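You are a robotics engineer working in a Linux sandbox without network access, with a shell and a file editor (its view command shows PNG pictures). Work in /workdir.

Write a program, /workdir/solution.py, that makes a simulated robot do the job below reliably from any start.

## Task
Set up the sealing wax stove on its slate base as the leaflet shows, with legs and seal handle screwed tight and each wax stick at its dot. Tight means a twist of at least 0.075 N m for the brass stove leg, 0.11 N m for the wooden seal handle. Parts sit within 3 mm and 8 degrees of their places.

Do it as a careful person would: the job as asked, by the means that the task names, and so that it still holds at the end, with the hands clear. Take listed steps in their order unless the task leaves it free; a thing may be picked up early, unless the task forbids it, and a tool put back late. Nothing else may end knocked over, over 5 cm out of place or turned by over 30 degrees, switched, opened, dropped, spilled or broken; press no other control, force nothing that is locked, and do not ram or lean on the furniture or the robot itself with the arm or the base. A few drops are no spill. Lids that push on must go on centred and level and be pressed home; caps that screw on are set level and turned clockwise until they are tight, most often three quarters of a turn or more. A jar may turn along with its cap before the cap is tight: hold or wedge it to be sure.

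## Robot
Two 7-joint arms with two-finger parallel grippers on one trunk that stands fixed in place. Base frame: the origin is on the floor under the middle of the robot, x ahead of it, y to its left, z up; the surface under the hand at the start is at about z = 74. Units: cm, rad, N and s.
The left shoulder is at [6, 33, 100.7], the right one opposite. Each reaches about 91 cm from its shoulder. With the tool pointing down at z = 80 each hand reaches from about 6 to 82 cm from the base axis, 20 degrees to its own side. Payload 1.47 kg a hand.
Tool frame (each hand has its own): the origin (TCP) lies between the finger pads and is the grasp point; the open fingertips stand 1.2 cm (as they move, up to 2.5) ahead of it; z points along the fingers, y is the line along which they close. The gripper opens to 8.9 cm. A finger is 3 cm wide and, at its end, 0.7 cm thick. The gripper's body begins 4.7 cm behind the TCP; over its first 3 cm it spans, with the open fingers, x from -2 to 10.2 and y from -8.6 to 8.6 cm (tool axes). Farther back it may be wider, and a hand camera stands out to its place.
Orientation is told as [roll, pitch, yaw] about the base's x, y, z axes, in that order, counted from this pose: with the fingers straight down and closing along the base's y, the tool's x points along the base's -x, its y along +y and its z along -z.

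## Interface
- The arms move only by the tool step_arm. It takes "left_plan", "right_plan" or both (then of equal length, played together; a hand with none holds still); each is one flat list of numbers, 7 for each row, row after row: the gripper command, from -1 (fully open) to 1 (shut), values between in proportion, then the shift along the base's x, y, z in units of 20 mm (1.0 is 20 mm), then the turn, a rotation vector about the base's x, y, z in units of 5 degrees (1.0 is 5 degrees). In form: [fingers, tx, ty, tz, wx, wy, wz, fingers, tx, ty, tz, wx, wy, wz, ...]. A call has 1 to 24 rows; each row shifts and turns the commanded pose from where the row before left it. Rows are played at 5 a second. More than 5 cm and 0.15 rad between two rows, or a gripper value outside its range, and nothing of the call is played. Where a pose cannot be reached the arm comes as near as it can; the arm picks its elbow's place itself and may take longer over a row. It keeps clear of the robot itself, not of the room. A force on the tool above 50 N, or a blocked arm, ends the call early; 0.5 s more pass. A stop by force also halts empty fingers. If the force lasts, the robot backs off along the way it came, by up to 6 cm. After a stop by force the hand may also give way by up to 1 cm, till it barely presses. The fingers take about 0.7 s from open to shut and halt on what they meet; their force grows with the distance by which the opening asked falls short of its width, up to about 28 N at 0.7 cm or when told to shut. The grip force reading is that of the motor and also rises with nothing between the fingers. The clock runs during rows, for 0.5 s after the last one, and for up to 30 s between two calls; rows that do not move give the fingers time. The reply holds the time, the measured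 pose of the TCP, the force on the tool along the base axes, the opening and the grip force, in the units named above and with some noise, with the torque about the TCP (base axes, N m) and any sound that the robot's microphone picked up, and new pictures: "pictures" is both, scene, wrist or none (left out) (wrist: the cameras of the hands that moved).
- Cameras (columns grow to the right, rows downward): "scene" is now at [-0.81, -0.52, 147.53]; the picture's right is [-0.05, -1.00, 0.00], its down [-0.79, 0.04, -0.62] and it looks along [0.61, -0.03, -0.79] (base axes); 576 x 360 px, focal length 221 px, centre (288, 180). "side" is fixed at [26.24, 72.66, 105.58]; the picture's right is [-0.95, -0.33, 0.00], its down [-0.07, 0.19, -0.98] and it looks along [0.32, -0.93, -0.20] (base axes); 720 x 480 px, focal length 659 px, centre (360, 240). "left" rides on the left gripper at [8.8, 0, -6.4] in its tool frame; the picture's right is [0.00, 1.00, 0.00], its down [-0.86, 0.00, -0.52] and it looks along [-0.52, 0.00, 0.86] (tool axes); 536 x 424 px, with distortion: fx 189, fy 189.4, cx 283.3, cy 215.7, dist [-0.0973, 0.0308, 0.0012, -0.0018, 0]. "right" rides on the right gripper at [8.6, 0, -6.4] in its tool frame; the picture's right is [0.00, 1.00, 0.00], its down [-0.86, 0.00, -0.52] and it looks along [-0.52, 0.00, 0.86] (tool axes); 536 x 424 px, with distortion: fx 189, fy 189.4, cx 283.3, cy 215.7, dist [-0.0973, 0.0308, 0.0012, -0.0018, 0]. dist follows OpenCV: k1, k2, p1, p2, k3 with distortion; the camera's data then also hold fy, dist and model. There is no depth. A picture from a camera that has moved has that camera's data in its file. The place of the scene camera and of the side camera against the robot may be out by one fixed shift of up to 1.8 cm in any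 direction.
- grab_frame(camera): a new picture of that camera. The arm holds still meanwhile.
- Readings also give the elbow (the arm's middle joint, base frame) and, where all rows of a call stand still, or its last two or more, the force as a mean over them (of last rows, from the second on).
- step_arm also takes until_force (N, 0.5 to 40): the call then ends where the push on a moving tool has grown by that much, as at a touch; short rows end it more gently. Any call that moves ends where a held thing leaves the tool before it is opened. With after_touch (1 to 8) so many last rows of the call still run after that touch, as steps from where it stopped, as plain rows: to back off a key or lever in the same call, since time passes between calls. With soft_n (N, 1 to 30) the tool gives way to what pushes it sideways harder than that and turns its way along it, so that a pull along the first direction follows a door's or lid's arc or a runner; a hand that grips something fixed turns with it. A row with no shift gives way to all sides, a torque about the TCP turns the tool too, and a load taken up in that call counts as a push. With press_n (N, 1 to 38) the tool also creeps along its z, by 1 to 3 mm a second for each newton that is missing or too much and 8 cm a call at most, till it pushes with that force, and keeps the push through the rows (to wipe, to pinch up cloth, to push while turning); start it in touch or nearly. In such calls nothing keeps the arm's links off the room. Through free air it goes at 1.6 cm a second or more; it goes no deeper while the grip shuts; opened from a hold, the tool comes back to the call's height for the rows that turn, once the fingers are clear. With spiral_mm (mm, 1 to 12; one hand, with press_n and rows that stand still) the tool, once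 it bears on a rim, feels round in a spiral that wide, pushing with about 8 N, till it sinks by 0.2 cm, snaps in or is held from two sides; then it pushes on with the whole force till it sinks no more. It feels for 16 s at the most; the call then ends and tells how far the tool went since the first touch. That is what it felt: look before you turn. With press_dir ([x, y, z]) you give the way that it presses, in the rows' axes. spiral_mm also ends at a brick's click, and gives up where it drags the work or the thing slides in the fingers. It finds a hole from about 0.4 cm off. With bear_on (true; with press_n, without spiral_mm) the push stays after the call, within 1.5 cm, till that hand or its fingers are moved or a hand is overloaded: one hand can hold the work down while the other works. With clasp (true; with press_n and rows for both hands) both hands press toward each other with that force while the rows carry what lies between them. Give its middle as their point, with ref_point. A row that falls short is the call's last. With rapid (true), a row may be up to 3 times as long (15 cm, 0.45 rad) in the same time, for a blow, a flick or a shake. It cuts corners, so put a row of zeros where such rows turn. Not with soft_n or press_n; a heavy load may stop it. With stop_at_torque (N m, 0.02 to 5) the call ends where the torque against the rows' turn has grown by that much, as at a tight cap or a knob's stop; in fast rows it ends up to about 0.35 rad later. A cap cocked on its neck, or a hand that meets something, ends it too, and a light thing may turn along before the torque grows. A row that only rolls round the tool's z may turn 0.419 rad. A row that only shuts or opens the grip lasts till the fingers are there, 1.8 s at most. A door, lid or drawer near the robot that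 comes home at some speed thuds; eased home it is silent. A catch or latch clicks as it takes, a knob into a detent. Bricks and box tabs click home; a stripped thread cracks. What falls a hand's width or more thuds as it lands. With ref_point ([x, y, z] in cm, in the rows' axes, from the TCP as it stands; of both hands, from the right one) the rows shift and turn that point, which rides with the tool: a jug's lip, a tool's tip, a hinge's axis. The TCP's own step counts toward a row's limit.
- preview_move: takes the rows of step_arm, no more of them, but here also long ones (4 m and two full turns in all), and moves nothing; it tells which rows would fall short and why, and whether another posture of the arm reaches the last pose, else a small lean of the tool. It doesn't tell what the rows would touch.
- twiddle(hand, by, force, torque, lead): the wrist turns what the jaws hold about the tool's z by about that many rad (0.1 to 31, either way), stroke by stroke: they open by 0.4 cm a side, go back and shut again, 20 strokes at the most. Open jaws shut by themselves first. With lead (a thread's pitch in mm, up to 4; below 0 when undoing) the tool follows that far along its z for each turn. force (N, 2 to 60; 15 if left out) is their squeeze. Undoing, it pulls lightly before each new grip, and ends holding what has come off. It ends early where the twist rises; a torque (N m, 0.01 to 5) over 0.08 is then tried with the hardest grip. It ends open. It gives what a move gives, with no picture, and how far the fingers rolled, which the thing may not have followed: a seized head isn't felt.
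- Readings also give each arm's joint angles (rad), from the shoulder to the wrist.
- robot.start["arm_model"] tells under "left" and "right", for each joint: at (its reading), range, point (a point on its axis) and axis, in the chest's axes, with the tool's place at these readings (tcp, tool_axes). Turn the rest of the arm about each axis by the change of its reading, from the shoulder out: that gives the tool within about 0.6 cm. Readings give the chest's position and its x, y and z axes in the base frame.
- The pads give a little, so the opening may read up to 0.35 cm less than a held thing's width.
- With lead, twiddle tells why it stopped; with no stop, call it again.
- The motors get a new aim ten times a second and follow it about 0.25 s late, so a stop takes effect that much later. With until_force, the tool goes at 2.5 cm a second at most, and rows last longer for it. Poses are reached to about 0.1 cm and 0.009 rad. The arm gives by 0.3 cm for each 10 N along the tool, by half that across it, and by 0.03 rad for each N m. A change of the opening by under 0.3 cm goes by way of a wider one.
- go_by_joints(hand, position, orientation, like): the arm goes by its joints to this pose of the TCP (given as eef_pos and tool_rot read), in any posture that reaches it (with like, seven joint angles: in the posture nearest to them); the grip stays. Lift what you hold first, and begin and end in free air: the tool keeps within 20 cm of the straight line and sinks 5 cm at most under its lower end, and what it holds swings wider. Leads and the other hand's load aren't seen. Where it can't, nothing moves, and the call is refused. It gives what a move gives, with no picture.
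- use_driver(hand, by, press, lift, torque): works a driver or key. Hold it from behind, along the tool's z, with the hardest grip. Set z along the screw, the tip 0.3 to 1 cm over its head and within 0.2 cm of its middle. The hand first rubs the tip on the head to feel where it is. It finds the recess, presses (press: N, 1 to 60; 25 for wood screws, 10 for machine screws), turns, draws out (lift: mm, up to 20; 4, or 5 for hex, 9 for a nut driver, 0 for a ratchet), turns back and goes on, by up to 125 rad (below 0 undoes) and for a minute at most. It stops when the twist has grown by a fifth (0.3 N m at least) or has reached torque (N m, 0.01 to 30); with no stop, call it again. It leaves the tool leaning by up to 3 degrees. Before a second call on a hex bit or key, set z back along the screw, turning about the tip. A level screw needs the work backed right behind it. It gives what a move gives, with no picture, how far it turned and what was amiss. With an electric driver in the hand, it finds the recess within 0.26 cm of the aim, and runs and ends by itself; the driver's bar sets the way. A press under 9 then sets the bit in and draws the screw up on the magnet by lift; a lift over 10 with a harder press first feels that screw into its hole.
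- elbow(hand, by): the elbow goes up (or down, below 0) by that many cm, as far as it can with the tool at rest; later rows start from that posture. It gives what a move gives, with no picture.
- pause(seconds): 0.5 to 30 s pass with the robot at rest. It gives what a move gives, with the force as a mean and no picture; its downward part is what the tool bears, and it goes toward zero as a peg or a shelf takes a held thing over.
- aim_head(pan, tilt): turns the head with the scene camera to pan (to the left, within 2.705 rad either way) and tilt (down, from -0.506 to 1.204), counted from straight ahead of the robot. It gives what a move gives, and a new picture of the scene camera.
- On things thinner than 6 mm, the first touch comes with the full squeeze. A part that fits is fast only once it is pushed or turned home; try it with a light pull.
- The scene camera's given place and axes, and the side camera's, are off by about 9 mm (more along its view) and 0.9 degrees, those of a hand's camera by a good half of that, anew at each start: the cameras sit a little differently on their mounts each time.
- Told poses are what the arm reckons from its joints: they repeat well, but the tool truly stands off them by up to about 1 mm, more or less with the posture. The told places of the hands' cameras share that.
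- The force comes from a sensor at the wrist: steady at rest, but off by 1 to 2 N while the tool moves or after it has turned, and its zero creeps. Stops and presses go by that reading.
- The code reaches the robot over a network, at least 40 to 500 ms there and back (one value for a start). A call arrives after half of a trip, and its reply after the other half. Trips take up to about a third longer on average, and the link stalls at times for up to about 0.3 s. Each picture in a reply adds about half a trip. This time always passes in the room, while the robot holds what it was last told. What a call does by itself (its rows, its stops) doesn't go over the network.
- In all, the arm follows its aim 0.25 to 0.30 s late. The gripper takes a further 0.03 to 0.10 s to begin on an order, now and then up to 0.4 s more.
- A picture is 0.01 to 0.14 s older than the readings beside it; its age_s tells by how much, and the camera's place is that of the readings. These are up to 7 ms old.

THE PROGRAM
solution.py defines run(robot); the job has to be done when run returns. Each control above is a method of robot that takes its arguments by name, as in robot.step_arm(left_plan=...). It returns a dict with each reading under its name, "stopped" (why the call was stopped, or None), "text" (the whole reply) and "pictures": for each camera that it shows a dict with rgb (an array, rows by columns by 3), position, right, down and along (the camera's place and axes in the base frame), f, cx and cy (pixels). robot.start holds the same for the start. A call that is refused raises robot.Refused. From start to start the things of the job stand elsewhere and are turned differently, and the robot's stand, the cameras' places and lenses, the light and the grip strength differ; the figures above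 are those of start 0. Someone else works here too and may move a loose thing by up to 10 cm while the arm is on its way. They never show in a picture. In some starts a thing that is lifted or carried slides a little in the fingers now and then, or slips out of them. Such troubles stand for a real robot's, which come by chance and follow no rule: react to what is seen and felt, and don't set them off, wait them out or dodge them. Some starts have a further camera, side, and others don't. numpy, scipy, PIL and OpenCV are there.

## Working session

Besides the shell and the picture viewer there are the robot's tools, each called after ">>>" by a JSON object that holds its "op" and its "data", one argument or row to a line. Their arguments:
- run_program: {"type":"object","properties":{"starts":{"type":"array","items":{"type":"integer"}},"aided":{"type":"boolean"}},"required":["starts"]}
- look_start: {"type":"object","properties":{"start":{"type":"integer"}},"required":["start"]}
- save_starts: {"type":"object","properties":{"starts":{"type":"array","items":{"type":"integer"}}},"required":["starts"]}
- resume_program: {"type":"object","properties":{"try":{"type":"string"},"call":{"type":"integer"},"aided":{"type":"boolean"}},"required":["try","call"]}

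Start 0 reads:
t: 0.0
left_eef_pos: [43.86, 14.77, 103.84]
left_tool_rot: [0.0, 0.0, 0.0]
left_ft_force: [0.0, 0.0, 0.0]
left_ft_torque: [0.0, 0.0, 0.0]
left_gripper_width: 8.87
left_grasp_force: 0.1
left_joint angles: [0.702, -0.204, -0.23, 2.047, -0.047, 1.295, -2.651]
left_elbow: [5.99, 34.51, 130.41]
right_eef_pos: [41.67, -20.16, 105.89]
right_tool_rot: [0.0, -0.002, 0.0]
right_ft_force: [0.0, 0.0, 0.0]
right_ft_torque: [0.0, 0.0, 0.0]
right_gripper_width: 8.87
right_grasp_force: 0.1
right_joint angles: [1.403, -0.557, -0.817, 2.101, -0.398, 1.452, -2.423]
right_elbow: [7.7, -45.9, 127.51]
chest position: [0.01, 0.01, 100.69]
chest axes: [[1.0, 0.0004, 0.0], [-0.0004, 1.0, 0.0], [0.0, 0.0, 1.0]]
head pan, tilt: [-0.056, 0.908]
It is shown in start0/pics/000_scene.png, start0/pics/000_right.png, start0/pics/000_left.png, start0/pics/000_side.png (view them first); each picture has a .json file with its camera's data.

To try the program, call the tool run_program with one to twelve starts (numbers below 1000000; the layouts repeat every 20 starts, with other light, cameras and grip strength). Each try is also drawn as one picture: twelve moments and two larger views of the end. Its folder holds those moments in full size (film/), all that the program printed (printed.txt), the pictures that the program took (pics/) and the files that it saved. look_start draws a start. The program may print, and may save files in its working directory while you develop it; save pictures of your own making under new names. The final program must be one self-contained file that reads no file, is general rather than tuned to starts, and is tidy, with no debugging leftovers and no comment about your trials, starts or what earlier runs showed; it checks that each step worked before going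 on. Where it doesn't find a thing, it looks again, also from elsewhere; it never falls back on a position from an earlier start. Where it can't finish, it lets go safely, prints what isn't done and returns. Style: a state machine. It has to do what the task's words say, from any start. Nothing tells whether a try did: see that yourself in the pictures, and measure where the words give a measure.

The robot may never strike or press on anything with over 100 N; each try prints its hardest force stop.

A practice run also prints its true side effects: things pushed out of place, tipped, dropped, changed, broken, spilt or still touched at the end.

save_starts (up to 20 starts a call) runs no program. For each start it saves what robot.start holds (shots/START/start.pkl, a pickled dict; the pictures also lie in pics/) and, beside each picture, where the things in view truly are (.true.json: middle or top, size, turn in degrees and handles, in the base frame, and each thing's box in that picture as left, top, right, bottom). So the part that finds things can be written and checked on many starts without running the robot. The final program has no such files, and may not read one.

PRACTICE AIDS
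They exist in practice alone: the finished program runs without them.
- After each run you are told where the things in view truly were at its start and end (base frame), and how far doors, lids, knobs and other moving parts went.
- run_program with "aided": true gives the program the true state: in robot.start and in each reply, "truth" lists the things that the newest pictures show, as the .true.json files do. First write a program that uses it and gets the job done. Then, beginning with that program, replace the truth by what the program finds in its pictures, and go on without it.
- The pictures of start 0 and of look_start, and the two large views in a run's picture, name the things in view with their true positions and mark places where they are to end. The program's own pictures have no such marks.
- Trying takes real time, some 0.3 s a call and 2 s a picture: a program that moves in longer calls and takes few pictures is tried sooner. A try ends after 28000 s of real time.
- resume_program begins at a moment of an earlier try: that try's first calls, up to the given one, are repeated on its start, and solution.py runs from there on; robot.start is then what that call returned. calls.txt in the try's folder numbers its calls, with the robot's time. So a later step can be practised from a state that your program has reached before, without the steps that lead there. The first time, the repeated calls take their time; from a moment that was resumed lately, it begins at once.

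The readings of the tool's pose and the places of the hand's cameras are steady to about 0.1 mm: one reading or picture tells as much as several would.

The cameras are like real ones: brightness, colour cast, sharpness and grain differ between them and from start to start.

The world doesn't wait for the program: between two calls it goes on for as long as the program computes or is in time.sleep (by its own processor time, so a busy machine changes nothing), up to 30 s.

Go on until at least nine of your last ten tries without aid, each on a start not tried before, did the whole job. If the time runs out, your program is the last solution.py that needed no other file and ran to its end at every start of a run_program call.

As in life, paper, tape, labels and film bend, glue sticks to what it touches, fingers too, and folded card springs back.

```bash
cd /workdir; ls -laR . | head -60; cat start0/pics/*.json
```

```text
.:
total 16
drwxr-xr-x  4 agent agent 4096 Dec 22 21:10 .
drwxr-xr-x 22 root  root  4096 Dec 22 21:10 ..
drwxr-xr-x  2 agent agent 4096 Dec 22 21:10 pics
drwxr-xr-x  3 agent agent 4096 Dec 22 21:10 start0

./pics:
total 8
drwxr-xr-x 2 agent agent 4096 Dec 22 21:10 .
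drwxr-xr-x 4 agent agent 4096 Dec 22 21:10 ..

./start0:
total 12
drwxr-xr-x 3 agent agent 4096 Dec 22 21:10 .
drwxr-xr-x 4 agent agent 4096 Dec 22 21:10 ..
drwxr-xr-x 2 agent agent 4096 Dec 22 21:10 pics

./start0/pics:
total 1432
drwxr-xr-x 2 agent agent   4096 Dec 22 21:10 .
drwxr-xr-x 3 agent agent   4096 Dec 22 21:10 ..
-rw-r--r-- 1 agent agent    271 Jan  1  1970 000_left.json
-rw-r--r-- 1 agent agent 288451 Jan  1  1970 000_left.png
-rw-r--r-- 1 agent agent    271 Jan  1  1970 000_right.json
-rw-r--r-- 1 agent agent 266531 Jan  1  1970 000_right.png
-rw-r--r-- 1 agent agent    196 Jan  1  1970 000_scene.json
-rw-r--r-- 1 agent agent 321665 Jan  1  1970 000_scene.png
-rw-r--r-- 1 agent agent    196 Jan  1  1970 000_side.json
-rw-r--r-- 1 agent agent 553588 Jan  1  1970 000_side.png
{"position": [35.02, 14.77, 110.27], "right": [-0.002, 1.0, -0.0005], "down": [0.8563, 0.002, 0.5166], "along": [0.5166, 0.0006, -0.8563], "f": 189.0, "cx": 283.3, "cy": 215.7, "fy": 189.4, "dist": [-0.0973, 0.0308, 0.0012, -0.0018, 0], "model": "radial", "age_s": 0.123}{"position": [33.2, -20.15, 112.3], "right": [-0.0018, 1.0, -0.0004], "down": [0.8556, 0.0018, 0.5176], "along": [0.5176, 0.0006, -0.8556], "f": 189.0, "cx": 283.3, "cy": 215.7, "fy": 189.4, "dist": [-0.0973, 0.0308, 0.0012, -0.0018, 0], "model": "radial", "age_s": 0.11}{"position": [-0.81, -0.52, 147.53], "right": [-0.0547, -0.9985, 0.0], "down": [-0.7866, 0.0431, -0.6159], "along": [0.615, -0.0337, -0.7878], "f": 220.7, "cx": 288.0, "cy": 180.0, "age_s": 0.115}{"position": [26.24, 72.66, 105.58], "right": [-0.9453, -0.3261, 0.0], "down": [-0.0652, 0.189, -0.9798], "along": [0.3195, -0.9263, -0.1999], "f": 659.4, "cx": 360.0, "cy": 240.0, "age_s": 0.117}
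```

View /workdir/start0/pics/000_scene.png

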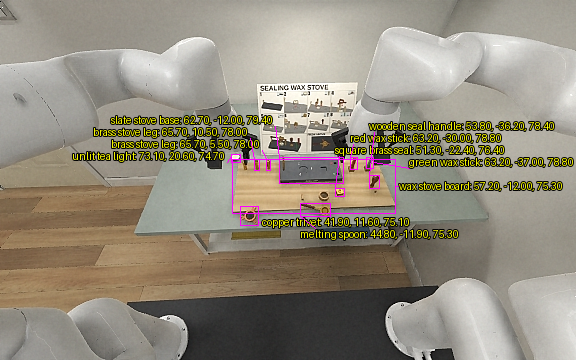

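View /workdir/start0/pics/000_right.png

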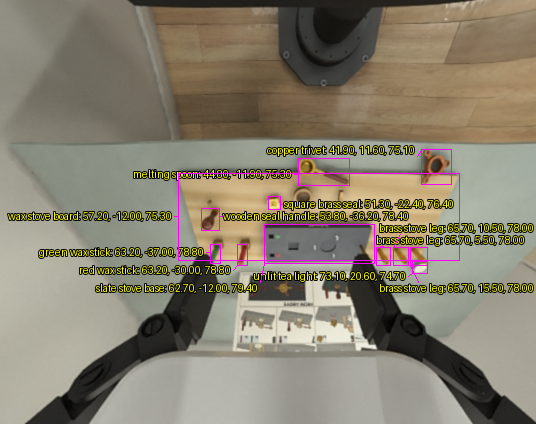

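View /workdir/start0/pics/000_left.png

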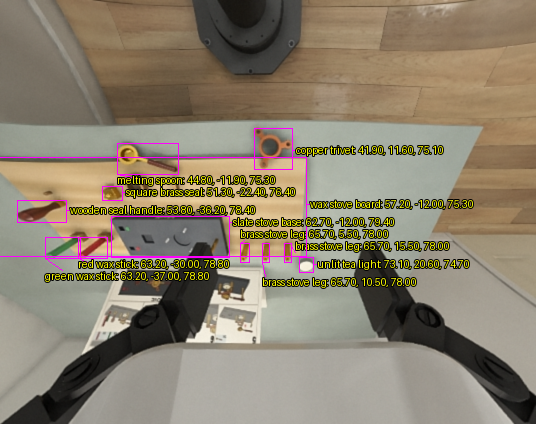

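View /workdir/start0/pics/000_side.png

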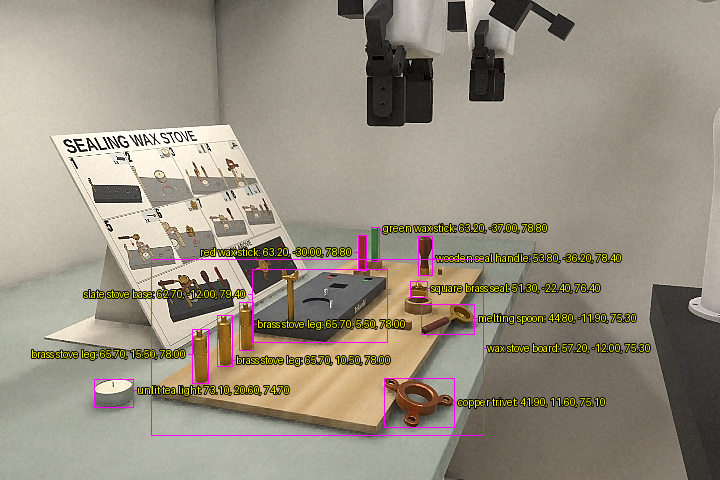

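>>> {"op": "save_starts", "data": {
  "starts": [0,1,2,3,4,5,6,7,8,9,10,11,12,13,14,15,16,17,18,19]
}}

```text
shots/0: start.pkl, pics/000_scene.true.json, pics/000_right.true.json, pics/000_left.true.json, pics/000_side.true.json
shots/1: start.pkl, pics/000_scene.true.json, pics/000_right.true.json, pics/000_left.true.json, pics/000_side.true.json
shots/2: start.pkl, pics/000_scene.true.json, pics/000_right.true.json, pics/000_left.true.json, pics/000_side.true.json
shots/3: start.pkl, pics/000_scene.true.json, pics/000_right.true.json, pics/000_left.true.json, pics/000_side.true.json
shots/4: start.pkl, pics/000_scene.true.json, pics/000_right.true.json, pics/000_left.true.json, pics/000_side.true.json
shots/5: start.pkl, pics/000_scene.true.json, pics/000_right.true.json, pics/000_left.true.json, pics/000_side.true.json
shots/6: start.pkl, pics/000_scene.true.json, pics/000_right.true.json, pics/000_left.true.json, pics/000_side.true.json
shots/7: start.pkl, pics/000_scene.true.json, pics/000_right.true.json, pics/000_left.true.json, pics/000_side.true.json
shots/8: start.pkl, pics/000_scene.true.json, pics/000_right.true.json, pics/000_left.true.json, pics/000_side.true.json
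shots/9: start.pkl, pics/000_scene.true.json, pics/000_right.true.json, pics/000_left.true.json, pics/000_side.true.json
shots/10: start.pkl, pics/000_scene.true.json, pics/000_right.true.json, pics/000_left.true.json, pics/000_side.true.json
shots/11: start.pkl, pics/000_scene.true.json, pics/000_right.true.json, pics/000_left.true.json, pics/000_side.true.json
shots/12: start.pkl, pics/000_scene.true.json, pics/000_right.true.json, pics/000_left.true.json, pics/000_side.true.json
shots/13: start.pkl, pics/000_scene.true.json, pics/000_right.true.json, pics/000_left.true.json, pics/000_side.true.json
shots/14: start.pkl, pics/000_scene.true.json, pics/000_right.true.json, pics/000_left.true.json, pics/000_side.true.json
shots/15: start.pkl, pics/000_scene.true.json, pics/000_right.true.json, pics/000_left.true.json, pics/000_side.true.json
shots/16: start.pkl, pics/000_scene.true.json, pics/000_right.true.json, pics/000_left.true.json, pics/000_side.true.json
shots/17: start.pkl, pics/000_scene.true.json, pics/000_right.true.json, pics/000_left.true.json, pics/000_side.true.json
shots/18: start.pkl, pics/000_scene.true.json, pics/000_right.true.json, pics/000_left.true.json, pics/000_side.true.json
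shots/19: start.pkl, pics/000_scene.true.json, pics/000_right.true.json, pics/000_left.true.json, pics/000_side.true.json
```

```bash
cd /workdir; ls shots shots/0 shots/0/pics; cat shots/0/pics/*scene.true.json; python3 -c "
import pickle
d=pickle.load(open('shots/0/start.pkl','rb'))
for k,v in d.items():
    if k!='pictures': print(k,v)
"; nproc; free -g; python3 -c "import cv2,scipy,numpy;print(cv2.__version__,scipy.__version__,numpy.__version__)"; pip list 2>/dev/null
```

```text
shots:
0
1
10
11
12
13
14
15
16
17
18
19
2
3
4
5
6
7
8
9

shots/0:
pics
start.pkl

shots/0/pics:
000_left.json
000_left.png
000_left.true.json
000_right.json
000_right.png
000_right.true.json
000_scene.json
000_scene.png
000_scene.true.json
000_side.json
000_side.png
000_side.true.json
{"time_s": 0.0, "things": [{"name": "unlit tea light", "centre": [73.1, 20.6, 74.7], "size": [3.8, 3.8, 1.5], "yaw": -86.0, "tilt": 0, "foot_top_z": [74.0, 75.5], "box": [231, 154, 240, 162]}, {"name": "copper trivet", "centre": [41.9, 11.6, 75.1], "size": [6.6, 7.4, 1.2], "yaw": -141.0, "tilt": 15, "foot_top_z": [73.3, 76.9], "box": [240, 206, 258, 225]}, {"name": "melting spoon", "centre": [44.8, -11.9, 75.3], "size": [11.4, 3.5, 1.7], "yaw": -110.0, "tilt": 28, "foot_top_z": [73.7, 76.9], "box": [300, 203, 330, 216]}, {"name": "square brass seal", "centre": [51.3, -22.4, 76.4], "size": [2.4, 2.4, 2.6], "yaw": -81.0, "tilt": 0, "foot_top_z": [75.1, 77.7], "box": [335, 188, 344, 196]}, {"name": "red wax stick", "centre": [63.2, -30.0, 78.8], "size": [1.1, 1.1, 7.5], "yaw": -90.0, "tilt": 0, "foot_top_z": [75.1, 82.6], "box": [350, 157, 357, 169]}, {"name": "green wax stick", "centre": [63.2, -37.0, 78.8], "size": [1.1, 1.1, 7.5], "yaw": -90.0, "tilt": 0, "foot_top_z": [75.1, 82.6], "box": [366, 157, 373, 168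]}, {"name": "brass stove leg", "centre": [65.7, 5.5, 78.0], "size": [1.4, 1.4, 5.8], "yaw": -90.0, "tilt": 0, "foot_top_z": [75.1, 80.9], "box": [266, 159, 270, 170]}, {"name": "brass stove leg", "centre": [65.7, 10.5, 78.0], "size": [1.4, 1.4, 5.8], "yaw": -90.0, "tilt": 0, "foot_top_z": [75.1, 80.9], "box": [254, 159, 259, 170]}, {"name": "brass stove leg", "centre": [65.7, 15.5, 78.0], "size": [1.4, 1.4, 5.8], "yaw": -90.0, "tilt": 0, "foot_top_z": [75.1, 80.9]}, {"name": "wooden seal handle", "centre": [53.8, -36.2, 78.4], "size": [2.5, 2.5, 6.7], "yaw": -172.0, "tilt": 0, "foot_top_z": [75.1, 81.8], "box": [369, 175, 379, 188]}, {"name": "wax stove board", "centre": [57.2, -12.0, 75.3], "size": [62.0, 25.0, 2.7], "yaw": -90.0, "tilt": 0, "foot_top_z": [74.0, 76.7], "box": [232, 159, 395, 213]}, {"name": "slate stove base", "centre": [62.7, -12.0, 79.4], "size": [25.6, 11.0, 8.6], "yaw": -90.0, "tilt": 0, "foot_top_z": [75.1, 83.7], "box": [279, 157, 343, 183]}]}stopped None
text t: 0.0
left_eef_pos: [43.86, 14.77, 103.84]
left_tool_rot: [0.0, 0.0, 0.0]
left_ft_force: [0.0, 0.0, 0.0]
left_ft_torque: [0.0, 0.0, 0.0]
left_gripper_width: 8.87
left_grasp_force: 0.1
left_joint angles: [0.702, -0.204, -0.23, 2.047, -0.047, 1.295, -2.651]
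left_elbow: [5.99, 34.51, 130.41]
right_eef_pos: [41.67, -20.16, 105.89]
right_tool_rot: [0.0, -0.002, 0.0]
right_ft_force: [0.0, 0.0, 0.0]
right_ft_torque: [0.0, 0.0, 0.0]
right_gripper_width: 8.87
right_grasp_force: 0.1
right_joint angles: [1.403, -0.557, -0.817, 2.101, -0.398, 1.452, -2.423]
right_elbow: [7.7, -45.9, 127.51]
chest position: [0.01, 0.01, 100.69]
chest axes: [[1.0, 0.0004, 0.0], [-0.0004, 1.0, 0.0], [0.0, 0.0, 1.0]]
head pan, tilt: [-0.056, 0.908]
t 0.0
left_eef_pos [43.86, 14.77, 103.84]
left_tool_rot [0.0, 0.0, 0.0]
left_ft_force [0.0, 0.0, 0.0]
left_ft_torque [0.0, 0.0, 0.0]
left_gripper_width 8.87
left_grasp_force 0.1
left_joint angles [0.702, -0.204, -0.23, 2.047, -0.047, 1.295, -2.651]
left_elbow [5.99, 34.51, 130.41]
right_eef_pos [41.67, -20.16, 105.89]
right_tool_rot [0.0, -0.002, 0.0]
right_ft_force [0.0, 0.0, 0.0]
right_ft_torque [0.0, 0.0, 0.0]
right_gripper_width 8.87
right_grasp_force 0.1
right_joint angles [1.403, -0.557, -0.817, 2.101, -0.398, 1.452, -2.423]
right_elbow [7.7, -45.9, 127.51]
chest position [0.01, 0.01, 100.69]
chest axes [[1.0, 0.0004, 0.0], [-0.0004, 1.0, 0.0], [0.0, 0.0, 1.0]]
head pan, tilt [-0.056, 0.908]
arm_model {'left': {'at': [0.70215, -0.20455, -0.22951, 2.0471, -0.048, 1.29434, -2.65116], 'range': [[-3.05433, 3.05433], [-2.02458, 2.05949], [-3.05433, 3.05433], [-0.05236, 3.15905], [-3.05433, 3.05433], [-1.65806, 3.10669], [-3.05433, 3.05433]], 'point': [[6.0, 33.0, 0.0], [6.0, 33.0, 0.0], [1.46, 36.84, 28.69], [6.05, 34.52, 29.73], [37.15, 18.34, 27.82], [37.15, 18.34, 27.82], [43.86, 14.76, 18.12]], 'axis': [[0.0, 0.0, -1.0], [0.6458, 0.7635, 0.0], [0.1551, -0.1312, -0.9791], [0.4588, 0.8873, -0.0462], [-0.8486, 0.453, 0.2732], [0.4709, 0.8822, -0.0001], [0.0002, 0.0, 1.0]], 'slides': [False, False, False, False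, False, False, False], 'tcp': [43.85, 14.76, 3.14], 'tool_axes': [[-1.0, 0.0, 0.0002], [0.0, 1.0, 0.0], [-0.0002, 0.0, -1.0]]}, 'right': {'at': [1.40377, -0.55641, -0.81594, 2.10103, -0.39846, 1.45246, -2.42252], 'range': [[-3.05433, 3.05433], [-2.02458, 2.05949], [-3.05433, 3.05433], [-0.05236, 3.15905], [-3.05433, 3.05433], [-1.65806, 3.10669], [-3.05433, 3.05433]], 'point': [[6.0, -33.0, 0.0], [6.0, -33.0, 0.0], [3.43, -48.26, 24.88], [7.71, -45.88, 26.78], [35.91, -25.19, 29.86], [35.91, -25.19, 29.86], [41.64, -20.19, 20.17]], 'axis': [[0.0, 0.0, 1.0], [-0.9861, 0.1662, 0.0], [-0.0878, -0.5208, 0.8492], [-0.5729, 0.7238, 0.3847], [0.7475, 0.6539, -0.1172], [-0.6585, 0.7526, -0.0007], [0.0012, 0.0, -1.0]], 'slides': [False, False, False, False, False, False, False], 'tcp': [41.66, -20.19, 5.19], 'tool_axes': [[-1.0, 0.0003, -0.0012], [0.0003, 1.0, 0.0], [0.0012, 0.0, -1.0]]}}
2
               total        used        free      shared  buff/cache   available
Mem:               3           0           3           0           0           3
Swap:              0           0           0
4.12.0 1.16.1 2.3.5
```

```bash
cd /workdir; cat > truth.py <<'E'
import json,glob,pickle
def truth(s):
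    th={}
    for f in sorted(glob.glob(f'shots/{s}/pics/*.true.json')):
        for t in json.load(open(f))['things']:
            th[(t['name'],tuple(t['centre']))]=t
    return [th[k] for k in sorted(th)]
if __name__=='__main__':
  for s in range(20):
    d=pickle.load(open(f'shots/{s}/start.pkl','rb'))
    print('---',s,d['left_eef_pos'],d['right_eef_pos'],d['chest position'],d['head pan, tilt'],list(d['pictures']))
    for t in truth(s):
        print('  ',t['name'][-14:],*t['centre'],'|',*t['size'],'|',int(t['yaw']),t['tilt'],{k:v for k,v in t.items() if k not in('name','centre','size','yaw','tilt','box','foot_top_z')} or '')
E
python3 truth.py | head -110
```

```text
--- 0 [43.86, 14.77, 103.84] [41.67, -20.16, 105.89] [0.01, 0.01, 100.69] [-0.056, 0.908] ['scene', 'right', 'left', 'side']
   rass stove leg 65.7 5.5 78.0 | 1.4 1.4 5.8 | -90 0 
   rass stove leg 65.7 10.5 78.0 | 1.4 1.4 5.8 | -90 0 
   rass stove leg 65.7 15.5 78.0 | 1.4 1.4 5.8 | -90 0 
   copper trivet 41.9 11.6 75.1 | 6.6 7.4 1.2 | -141 15 
   reen wax stick 63.2 -37.0 78.8 | 1.1 1.1 7.5 | -90 0 
   melting spoon 44.8 -11.9 75.3 | 11.4 3.5 1.7 | -110 28 
   red wax stick 63.2 -30.0 78.8 | 1.1 1.1 7.5 | -90 0 
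   ate stove base 62.7 -12.0 79.4 | 25.6 11.0 8.6 | -90 0 
   are brass seal 51.3 -22.4 76.4 | 2.4 2.4 2.6 | -81 0 
   nlit tea light 73.1 20.6 74.7 | 3.8 3.8 1.5 | -86 0 
   ax stove board 57.2 -12.0 75.3 | 62.0 25.0 2.7 | -90 0 
   en seal handle 53.8 -36.2 78.4 | 2.5 2.5 6.7 | -172 0 
--- 1 [46.22, 2.71, 105.67] [37.74, -26.94, 108.38] [0.02, -0.01, 100.7] [-0.234, 0.984] ['scene', 'right', 'left', 'side']
   rass stove leg 50.7 0.5 78.0 | 1.4 1.4 5.8 | -90 0 
   rass stove leg 50.7 5.5 78.0 | 1.4 1.4 5.8 | -90 0 
   rass stove leg 50.7 10.5 78.0 | 1.4 1.4 5.8 | -90 0 
   copper trivet 38.2 18.4 74.6 | 6.6 7.4 1.2 | -27 0 
   reen wax stick 48.2 -42.0 78.8 | 1.1 1.1 7.5 | -90 0 
   melting spoon 54.9 -45.6 75.3 | 11.4 3.5 1.7 | 101 12 
   red wax stick 48.2 -35.0 78.8 | 1.1 1.1 7.5 | -90 0 
   ate stove base 47.7 -17.0 79.4 | 25.6 11.0 8.6 | -90 0 
   are brass seal 26.0 -37.2 75.3 | 2.4 2.4 2.6 | 33 0 
   nlit tea light 37.8 2.0 75.8 | 3.8 3.8 1.5 | 168 0 
   ax stove board 42.2 -17.0 75.3 | 62.0 25.0 2.7 | -90 0 
    stove leaflet 69.2 -17.0 87.3 | 42.0 19.3 26.5 | -90 0 
   en seal handle 39.2 -46.8 78.4 | 2.5 2.5 6.7 | -144 0 
--- 2 [37.45, 11.58, 107.28] [43.18, -28.13, 106.64] [-0.0, -0.02, 100.68] [-0.323, 0.97] ['scene', 'right', 'left', 'side']
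   rass stove leg 60.7 5.5 78.0 | 1.4 1.4 5.8 | -90 0 
   rass stove leg 60.7 10.5 78.0 | 1.4 1.4 5.8 | -90 0 
   rass stove leg 60.7 15.5 78.0 | 1.4 1.4 5.8 | -90 0 
   copper trivet 42.3 -1.1 75.7 | 6.6 7.4 1.2 | -37 0 
   reen wax stick 58.2 -37.0 78.8 | 1.1 1.1 7.5 | -90 0 
   melting spoon 55.7 -44.4 75.1 | 11.4 3.5 1.7 | -141 3 
   red wax stick 58.2 -30.0 78.8 | 1.1 1.1 7.5 | -90 0 
   ate stove base 57.7 -12.0 79.4 | 25.6 11.0 8.6 | -90 0 
   are brass seal 39.8 -26.5 76.4 | 2.4 2.4 2.6 | -30 0 
   nlit tea light 40.4 10.8 75.8 | 3.8 3.8 1.5 | 47 0 
   ax stove board 52.2 -12.0 75.3 | 62.0 25.0 2.7 | -90 0 
   en seal handle 42.6 -34.5 78.4 | 2.5 2.5 6.7 | 121 0 
--- 3 [41.17, 21.02, 108.9] [41.42, -20.58, 105.18] [-0.01, -0.0, 100.7] [0.026, 0.997] ['scene', 'right', 'left', 'side']
   rass stove leg 55.7 10.5 78.0 | 1.4 1.4 5.8 | -90 0 
   rass stove leg 55.7 15.5 78.0 | 1.4 1.4 5.8 | -90 0 
   rass stove leg 55.7 20.5 78.0 | 1.4 1.4 5.8 | -90 0 
   copper trivet 39.7 23.0 75.7 | 6.6 7.4 1.2 | -63 0 
   reen wax stick 53.2 -32.0 78.8 | 1.1 1.1 7.5 | -90 0 
   melting spoon 36.4 -13.7 75.2 | 11.4 3.5 1.7 | 161 5 
   red wax stick 53.2 -25.0 78.8 | 1.1 1.1 7.5 | -90 0 
   ate stove base 52.7 -7.0 79.4 | 25.6 11.0 8.6 | -90 0 
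   are brass seal 45.3 -26.4 76.4 | 2.4 2.4 2.6 | 156 0 
   nlit tea light 32.0 11.7 74.7 | 3.8 3.8 1.5 | 160 0 
   ax stove board 47.2 -7.0 75.3 | 62.0 25.0 2.7 | -90 0 
    stove leaflet 74.2 -7.0 87.3 | 42.0 19.3 26.5 | -90 0 
   en seal handle 47.2 -31.1 78.4 | 2.5 2.5 6.7 | -102 0 
--- 4 [42.31, 18.79, 103.84] [42.69, -17.89, 105.2] [0.01, 0.01, 100.7] [-0.042, 1.002] ['scene', 'right', 'left', 'side']
   rass stove leg 55.7 15.5 78.0 | 1.4 1.4 5.8 | -90 0 
   rass stove leg 55.7 20.5 78.0 | 1.4 1.4 5.8 | -90 0 
   rass stove leg 55.7 25.5 78.0 | 1.4 1.4 5.8 | -90 0 
   copper trivet 49.1 18.9 75.7 | 6.6 7.4 1.2 | -26 0 
   reen wax stick 53.2 -27.0 78.8 | 1.1 1.1 7.5 | -90 0 
   melting spoon 59.3 -29.1 75.6 | 11.4 3.5 1.7 | 97 6 
   red wax stick 53.2 -20.0 78.8 | 1.1 1.1 7.5 | -90 0 
   ate stove base 52.7 -2.0 79.4 | 25.6 11.0 8.6 | -90 0 
   are brass seal 40.0 -15.0 76.4 | 2.4 2.4 2.6 | -107 0 
   nlit tea light 32.6 -6.7 74.7 | 3.8 3.8 1.5 | -76 0 
   ax stove board 47.2 -2.0 75.3 | 62.0 25.0 2.7 | -90 0 
    stove leaflet 74.2 -2.0 87.3 | 42.0 19.3 26.5 | -90 0 
   en seal handle 36.3 -26.7 78.4 | 2.5 2.5 6.7 | -49 0 
--- 5 [42.26, 18.91, 103.62] [45.3, -20.66, 100.5] [0.0, 0.0, 100.7] [-0.04, 0.908] ['scene', 'right', 'left', 'side']
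   rass stove leg 65.7 10.5 78.0 | 1.4 1.4 5.8 | -90 0 
   rass stove leg 65.7 15.5 78.0 | 1.4 1.4 5.8 | -90 0 
   rass stove leg 65.7 20.5 78.0 | 1.4 1.4 5.8 | -90 0 
   copper trivet 68.4 29.7 74.6 | 6.6 7.4 1.2 | 89 0 
   reen wax stick 63.2 -32.0 78.8 | 1.1 1.1 7.5 | -90 0 
   melting spoon 45.1 3.2 75.4 | 11.4 3.5 1.7 | -56 32 
   red wax stick 63.2 -25.0 78.8 | 1.1 1.1 7.5 | -90 0 
   ate stove base 62.7 -7.0 79.4 | 25.6 11.0 8.6 | -90 0 
   are brass seal 47.0 -27.0 76.4 | 2.4 2.4 2.6 | -61 0 
   nlit tea light 42.4 -6.1 74.7 | 3.8 3.8 1.5 | -81 0 
   ax stove board 57.2 -7.0 75.3 | 62.0 25.0 2.7 | -90 0 
    stove leaflet 84.2 -7.0 87.3 | 42.0 19.3 26.5 | -90 0 
   en seal handle 40.5 -31.6 77.3 | 2.5 2.5 6.7 | 22 0 
--- 6 [41.22, 21.1, 103.78] [42.32, -18.64, 103.49] [-0.01, -0.0, 100.7] [-0.038, 0.995] ['scene', 'right', 'left', 'side']
   rass stove leg 55.7 10.5 78.0 | 1.4 1.4 5.8 | -90 0 
   rass stove leg 55.7 15.5 78.0 | 1.4 1.4 5.8 | -90 0 
   rass stove leg 55.7 20.5 78.0 | 1.4 1.4 5.8 | -90 0 
   copper trivet 60.3 29.6 74.6 | 6.6 7.4 1.2 | 27 0 
   reen wax stick 53.2 -32.0 78.8 | 1.1 1.1 7.5 | -90 0 
   melting spoon 32.6 -8.2 75.1 | 11.4 3.5 1.7 | -124 3 
   red wax stick 53.2 -25.0 78.8 | 1.1 1.1 7.5 | -90 0 
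   ate stove base 52.7 -7.0 79.4 | 25.6 11.0 8.6 | -90 0 
   are brass seal 47.5 -30.3 76.4 | 2.4 2.4 2.6 | -22 0 
   nlit tea light 45.4 24.7 75.5 | 3.8 3.8 1.5 | 42 30 
   ax stove board 47.2 -7.0 75.3 | 62.0 25.0 2.7 | -90 0 
    stove leaflet 74.2 -7.0 87.3 | 42.0 19.3 26.5 | -90 0 
   en seal handle 42.9 -36.6 78.4 | 2.5 2.5 6.7 | -21 0 
--- 7 [34.65, 61.02, 109.53] [35.95, -59.58, 100.78] [-0.0, -0.01, 100.69] [-0.031, 0.956] ['scene', 'right', 'left', 'side']
   rass stove leg 70.7 10.5 78.0 | 1.4 1.4 5.8 | -90 0 
   rass stove leg 70.7 15.5 78.0 | 1.4 1.4 5.8 | -90 0 
   rass stove leg 70.7 20.5 78.0 | 1.4 1.4 5.8 | -90 0 
   copper trivet 79.4 21.8 74.6 | 6.6 7.4 1.2 | -11 0 
   reen wax stick 68.2 -32.0 78.8 | 1.1 1.1 7.5 | -90 0 
   melting spoon 54.7 -7.1 76.4 | 11.4 3.5 1.7 | -90 0 
   red wax stick 68.2 -25.0 78.8 | 1.1 1.1 7.5 | -90 0 
   are brass seal 63.1 -23.3 76.4 | 2.4 2.4 2.6 | 2 0 
   nlit tea light 48.5 16.9 75.4 | 3.8 3.8 1.5 | 119 24 
   en seal handle 65.4 -28.8 78.4 | 2.5 2.5 6.7 | -172 0 
--- 8 [46.52, 28.48, 102.29] [39.53, -54.87, 108.02] [-0.0, -0.01, 100.7] [0.087, 0.873] ['scene', 'right', 'left', 'side']
   rass stove leg 70.7 20.5 78.0 | 1.4 1.4 5.8 | -90 0 
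   rass stove leg 70.7 25.5 78.0 | 1.4 1.4 5.8 | -90 0 Traceback (most recent call last):
  File "/workdir/truth.py", line 13, in <module>
    print('  ',t['name'][-14:],*t['centre'],'|',*t['size'],'|',int(t['yaw']),t['tilt'],{k:v for k,v in t.items() if k not in('name','centre','size','yaw','tilt','box','foot_top_z')} or '')
    ~~~~~^^^^^^^^^^^^^^^^^^^^^^^^^^^^^^^^^^^^^^^^^^^^^^^^^^^^^^^^^^^^^^^^^^^^^^^^^^^^^^^^^^^^^^^^^^^^^^^^^^^^^^^^^^^^^^^^^^^^^^^^^^^^^^^^^^^^^^^^^^^^^^^^^^^^^^^^^^^^^^^^^^^^^^^^^^^^^^^^^^^
BrokenPipeError: [Errno 32] Broken pipe
```

```bash
cd /workdir; mkdir -p v; python3 -c "
from PIL import Image
W=Image.new('RGB',(4*480,5*320))
for s in range(20):
    W.paste(Image.open(f'shots/{s}/pics/000_side.png').resize((480,320)),((s%4)*480,(s//4)*320))
W.save('v/sides.jpg',quality=90)
W=Image.new('RGB',(4*480,5*300))
for s in range(20):
    W.paste(Image.open(f'shots/{s}/pics/000_scene.png').crop((144,70,432,250)).resize((480,300),Image.LANCZOS),((s%4)*480,(s//4)*300))
W.save('v/scenes.jpg',quality=90)
"
```

```text
(no output)
```

View /workdir/v/scenes.jpg

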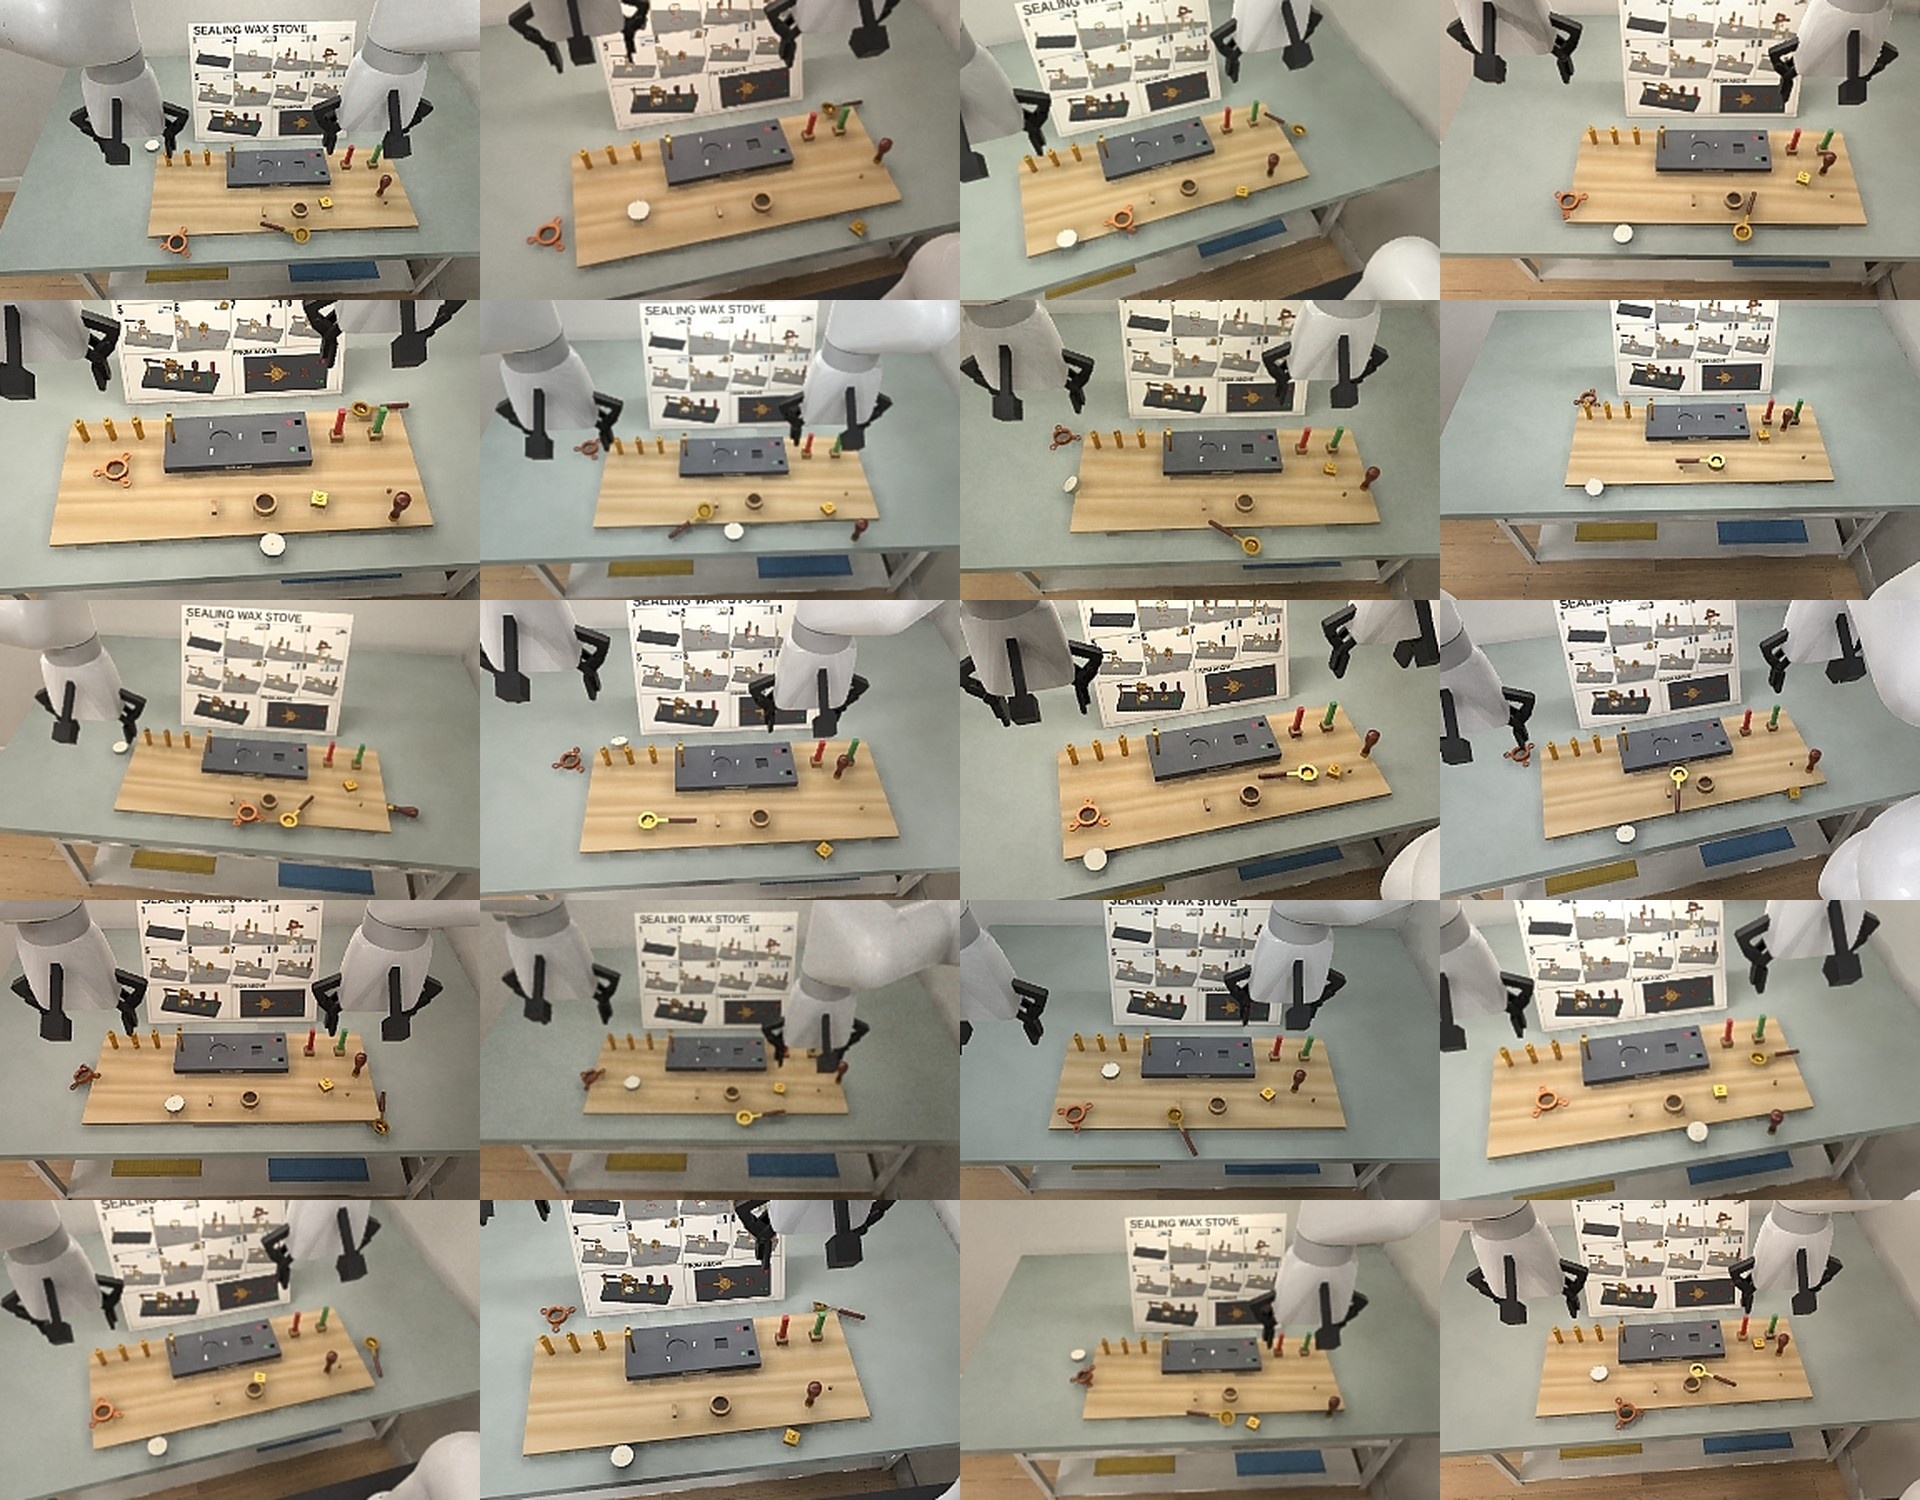

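```bash
cd /workdir; cat > t2.py <<'E'
from truth import *
for s in range(20):
    d=pickle.load(open(f'shots/{s}/start.pkl','rb'))
    T=truth(s)
    g=[t for t in T if 'red' in t['name']][0]['centre']
    b=(round(g[0]-6,1),round(g[1]+18,1))
    o=f"{s:2d} B{b} "
    for n in ('tea','trivet','spoon','brass seal','handle'):
        t=[t for t in T if n in t['name']]
        if t:
            t=t[0];c=t['centre']
            o+=f"| {n[-5:]} {c[0]},{c[1]},{c[2]} y{int(t['yaw'])} t{t['tilt']} "
    print(o)
    print('      ',d['left_eef_pos'],d['left_tool_rot'],d['right_eef_pos'],d['right_tool_rot'],round(d['pictures']['scene']['f']),round(d['pictures']['left']['f']),round(d['pictures']['right']['f']),set(int(t['yaw']) for t in T if 'leg' in t['name'] or 'board' in t['name']))
E
python3 t2.py
```

```text
 0 B(57.2, -12.0) | tea 73.1,20.6,74.7 y-86 t0 | rivet 41.9,11.6,75.1 y-141 t15 | spoon 44.8,-11.9,75.3 y-110 t28 |  seal 51.3,-22.4,76.4 y-81 t0 | andle 53.8,-36.2,78.4 y-172 t0 
       [43.86, 14.77, 103.84] [0.0, 0.0, 0.0] [41.67, -20.16, 105.89] [0.0, -0.002, 0.0] 221 189 189 {-90}
 1 B(42.2, -17.0) | tea 37.8,2.0,75.8 y168 t0 | rivet 38.2,18.4,74.6 y-27 t0 | spoon 54.9,-45.6,75.3 y101 t12 |  seal 26.0,-37.2,75.3 y33 t0 | andle 39.2,-46.8,78.4 y-144 t0 
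       [46.22, 2.71, 105.67] [0.0, -0.002, 0.002] [37.74, -26.94, 108.38] [0.002, 0.0, -0.002] 254 189 189 {-90}
 2 B(52.2, -12.0) | tea 40.4,10.8,75.8 y47 t0 | rivet 42.3,-1.1,75.7 y-37 t0 | spoon 55.7,-44.4,75.1 y-141 t3 |  seal 39.8,-26.5,76.4 y-30 t0 | andle 42.6,-34.5,78.4 y121 t0 
       [37.45, 11.58, 107.28] [0.0, 0.0, 0.001] [43.18, -28.13, 106.64] [0.0, 0.001, 0.0] 236 189 189 {-90}
 3 B(47.2, -7.0) | tea 32.0,11.7,74.7 y160 t0 | rivet 39.7,23.0,75.7 y-63 t0 | spoon 36.4,-13.7,75.2 y161 t5 |  seal 45.3,-26.4,76.4 y156 t0 | andle 47.2,-31.1,78.4 y-102 t0 
       [41.17, 21.02, 108.9] [0.002, 0.0, 0.0] [41.42, -20.58, 105.18] [0.0, -0.002, 0.0] 233 189 189 {-90}
 4 B(47.2, -2.0) | tea 32.6,-6.7,74.7 y-76 t0 | rivet 49.1,18.9,75.7 y-26 t0 | spoon 59.3,-29.1,75.6 y97 t6 |  seal 40.0,-15.0,76.4 y-107 t0 | andle 36.3,-26.7,78.4 y-49 t0 
       [42.31, 18.79, 103.84] [0.0, -0.002, 0.0] [42.69, -17.89, 105.2] [0.0, -0.002, 0.0] 290 189 189 {-90}
 5 B(57.2, -7.0) | tea 42.4,-6.1,74.7 y-81 t0 | rivet 68.4,29.7,74.6 y89 t0 | spoon 45.1,3.2,75.4 y-56 t32 |  seal 47.0,-27.0,76.4 y-61 t0 | andle 40.5,-31.6,77.3 y22 t0 
       [42.26, 18.91, 103.62] [0.0, 0.0, 0.002] [45.3, -20.66, 100.5] [0.001, -0.003, 0.0] 232 189 189 {-90}
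 6 B(47.2, -7.0) | tea 45.4,24.7,75.5 y42 t30 | rivet 60.3,29.6,74.6 y27 t0 | spoon 32.6,-8.2,75.1 y-124 t3 |  seal 47.5,-30.3,76.4 y-22 t0 | andle 42.9,-36.6,78.4 y-21 t0 
       [41.22, 21.1, 103.78] [0.0, 0.0, 0.002] [42.32, -18.64, 103.49] [0.0, 0.0, 0.002] 240 189 189 {-90}
 7 B(62.2, -7.0) | tea 48.5,16.9,75.4 y119 t24 | rivet 79.4,21.8,74.6 y-11 t0 | spoon 54.7,-7.1,76.4 y-90 t0 |  seal 63.1,-23.3,76.4 y2 t0 | andle 65.4,-28.8,78.4 y-172 t0 
       [34.65, 61.02, 109.53] [0.0, 0.0, 0.0] [35.95, -59.58, 100.78] [0.0, 0.0, 0.0] 228 189 189 {-90}
 8 B(62.2, 3.0) | tea 68.8,37.8,74.7 y94 t0 | rivet 51.8,4.0,75.7 y21 t0 | spoon 52.8,-7.7,75.7 y144 t5 |  seal 61.2,-19.9,76.4 y115 t0 | andle 55.8,-31.5,75.1 y168 t85 
       [46.52, 28.48, 102.29] [0.0, 0.0, 0.0] [39.53, -54.87, 108.02] [0.0, 0.0, 0.0] 238 189 189 {-90}
 9 B(47.2, -7.0) | tea 61.4,18.6,75.3 y17 t19 | rivet 58.4,29.1,74.6 y-13 t0 | spoon 40.2,7.3,75.7 y89 t5 |  seal 32.5,-22.6,75.3 y131 t0 | andle 49.5,-28.9,78.4 y-80 t0 
       [42.23, 18.89, 108.46] [0.0, 0.0, 0.002] [43.54, -15.7, 99.35] [0.0, 0.0, 0.002] 240 189 189 {-90}
10 B(52.2, -17.0) | tea 38.3,8.6,75.4 y-178 t21 | rivet 46.7,8.3,75.7 y-123 t0 | spoon 47.8,-29.5,75.7 y-99 t5 |  seal 46.5,-38.7,76.4 y-130 t0 | andle 49.6,-46.8,78.4 y125 t0 
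       [45.35, 9.27, 104.84] [0.0, 0.0, 0.002] [43.52, -34.9, 105.76] [0.0, 0.0, 0.0] 271 189 189 {-90}
11 B(57.2, -17.0) | tea 41.8,-2.0,74.7 y-46 t0 | rivet 68.8,18.3,74.6 y-163 t0 | spoon 49.8,-14.9,75.7 y-16 t5 |  seal 43.2,-39.4,75.7 y-3 t33 | andle 48.4,-45.2,78.4 y-121 t0 
       [43.77, 14.96, 104.25] [0.0, 0.0, 0.0] [44.39, -34.0, 106.58] [0.0, 0.0, 0.0] 247 189 189 {-90}
12 B(57.2, 3.0) | tea 48.5,14.8,75.8 y-21 t0 | rivet 56.6,36.8,75.1 y142 t14 | spoon 46.7,-28.5,74.7 y164 t16 |  seal 53.2,-17.6,76.4 y-152 t0 | andle 56.6,-24.7,78.4 y-88 t0 
       [41.26, 21.06, 106.7] [-0.002, 0.0, 0.002] [42.88, -17.51, 104.4] [-0.003, -0.007, -0.005] 247 189 189 {-90}
13 B(62.2, 3.0) | tea 57.9,23.4,75.8 y-77 t0 | rivet 60.8,33.8,75.8 y-63 t16 | spoon 48.9,-7.6,75.0 y99 t3 |  seal 56.2,-12.4,76.4 y78 t0 | andle 59.0,-27.2,78.4 y95 t0 
       [45.54, 24.68, 108.16] [0.0, 0.0, 0.0] [44.21, -13.66, 99.43] [0.0, 0.0, 0.0] 229 189 189 {-90}
14 B(52.2, -2.0) | tea 53.7,17.7,75.8 y38 t0 | rivet 42.9,24.7,75.7 y74 t0 | spoon 38.7,1.3,75.3 y28 t12 |  seal 47.5,-17.1,76.4 y132 t0 | andle 49.0,-23.3,78.4 y-9 t0 
       [38.08, 26.29, 105.73] [0.0, 0.0, 0.0] [44.28, -13.45, 103.26] [0.0, 0.0, 0.0] 231 189 189 {-90}
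15 B(52.2, -7.0) | tea 38.1,-14.2,75.3 y-103 t20 | rivet 50.7,13.3,75.7 y16 t0 | spoon 52.9,-33.9,75.7 y95 t6 |  seal 45.8,-20.4,76.4 y-3 t0 | andle 36.2,-28.3,77.3 y101 t0 
       [43.53, 15.69, 102.83] [0.0, 0.0, 0.0] [38.61, -25.65, 110.29] [-0.002, -0.002, -0.002] 268 189 189 {-90}
16 B(47.2, -12.0) | tea 32.1,6.4,74.7 y-134 t0 | rivet 42.1,15.5,75.7 y-111 t0 | spoon 42.4,-46.6,74.6 y-11 t5 |  seal 42.3,-18.0,76.4 y-24 t0 | andle 40.9,-33.7,78.4 y41 t0 
       [44.47, 12.81, 99.87] [0.0, 0.0, 0.002] [39.5, -23.94, 106.98] [0.005, -0.002, 0.004] 224 189 189 {-90}
17 B(42.2, -2.0) | tea 27.3,11.9,74.7 y57 t0 | rivet 61.1,26.1,74.6 y58 t0 | spoon 54.5,-33.5,74.8 y67 t35 |  seal 27.3,-17.8,75.3 y60 t0 | andle 33.5,-22.3,78.4 y150 t0 
       [61.46, 24.71, 99.47] [0.0, 0.0, 0.0] [35.83, -15.86, 110.28] [0.004, -0.004, 0.002] 262 189 189 {-90}
18 B(62.2, -7.0) | tea 70.6,28.4,74.7 y140 t0 | rivet 62.5,26.3,75.2 y92 t12 | spoon 49.2,-5.9,75.3 y-101 t33 |  seal 46.7,-15.6,75.3 y-125 t0 | andle 48.6,-33.8,77.3 y84 t0 
       [33.73, 61.9, 108.71] [0.0, 0.0, 0.002] [42.1, -19.29, 106.16] [0.004, -0.002, 0.002] 225 189 189 {-90}
19 B(52.2, -2.0) | tea 49.3,15.2,75.8 y17 t0 | rivet 38.8,8.2,75.5 y-91 t14 | spoon 46.5,-11.0,75.7 y61 t5 |  seal 55.3,-23.5,76.4 y-88 t0 | andle 52.3,-28.0,78.4 y136 t0 
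       [42.31, 18.78, 104.06] [0.0, 0.0, 0.002] [42.04, -19.26, 102.72] [-0.004, 0.0, 0.002] 223 189 189 {-90}
```

>>> {"op": "look_start", "data": {
  "start": 8
}}

```text
t: 0.0
left_eef_pos: [46.52, 28.48, 102.29]
left_tool_rot: [0.0, 0.0, 0.0]
left_ft_force: [0.0, 0.0, 0.0]
left_ft_torque: [0.0, 0.0, 0.0]
left_gripper_width: 8.9
left_grasp_force: 0.1
left_joint angles: [0.571, -0.26, -0.412, 2.126, -0.108, 1.257, -2.936]
left_elbow: [4.69, 36.31, 130.29]
right_eef_pos: [39.53, -54.87, 108.02]
right_tool_rot: [0.0, 0.0, 0.0]
right_ft_force: [0.0, 0.0, 0.0]
right_ft_torque: [0.0, 0.0, 0.0]
right_gripper_width: 8.9
right_grasp_force: 0.1
right_joint angles: [-0.895, -0.276, 0.271, 1.991, 0.073, 1.417, 2.496]
right_elbow: [5.08, -29.72, 130.29]
chest position: [-0.0, -0.01, 100.7]
chest axes: [[1.0, 0.0, 0.0], [0.0, 1.0, 0.0], [0.0, 0.0, 1.0]]
head pan, tilt: [0.087, 0.873]
pictures: runs/002_start8/pics/000_scene.png, runs/002_start8/pics/000_right.png, runs/002_start8/pics/000_left.png, runs/002_start8/pics/000_side.png
```

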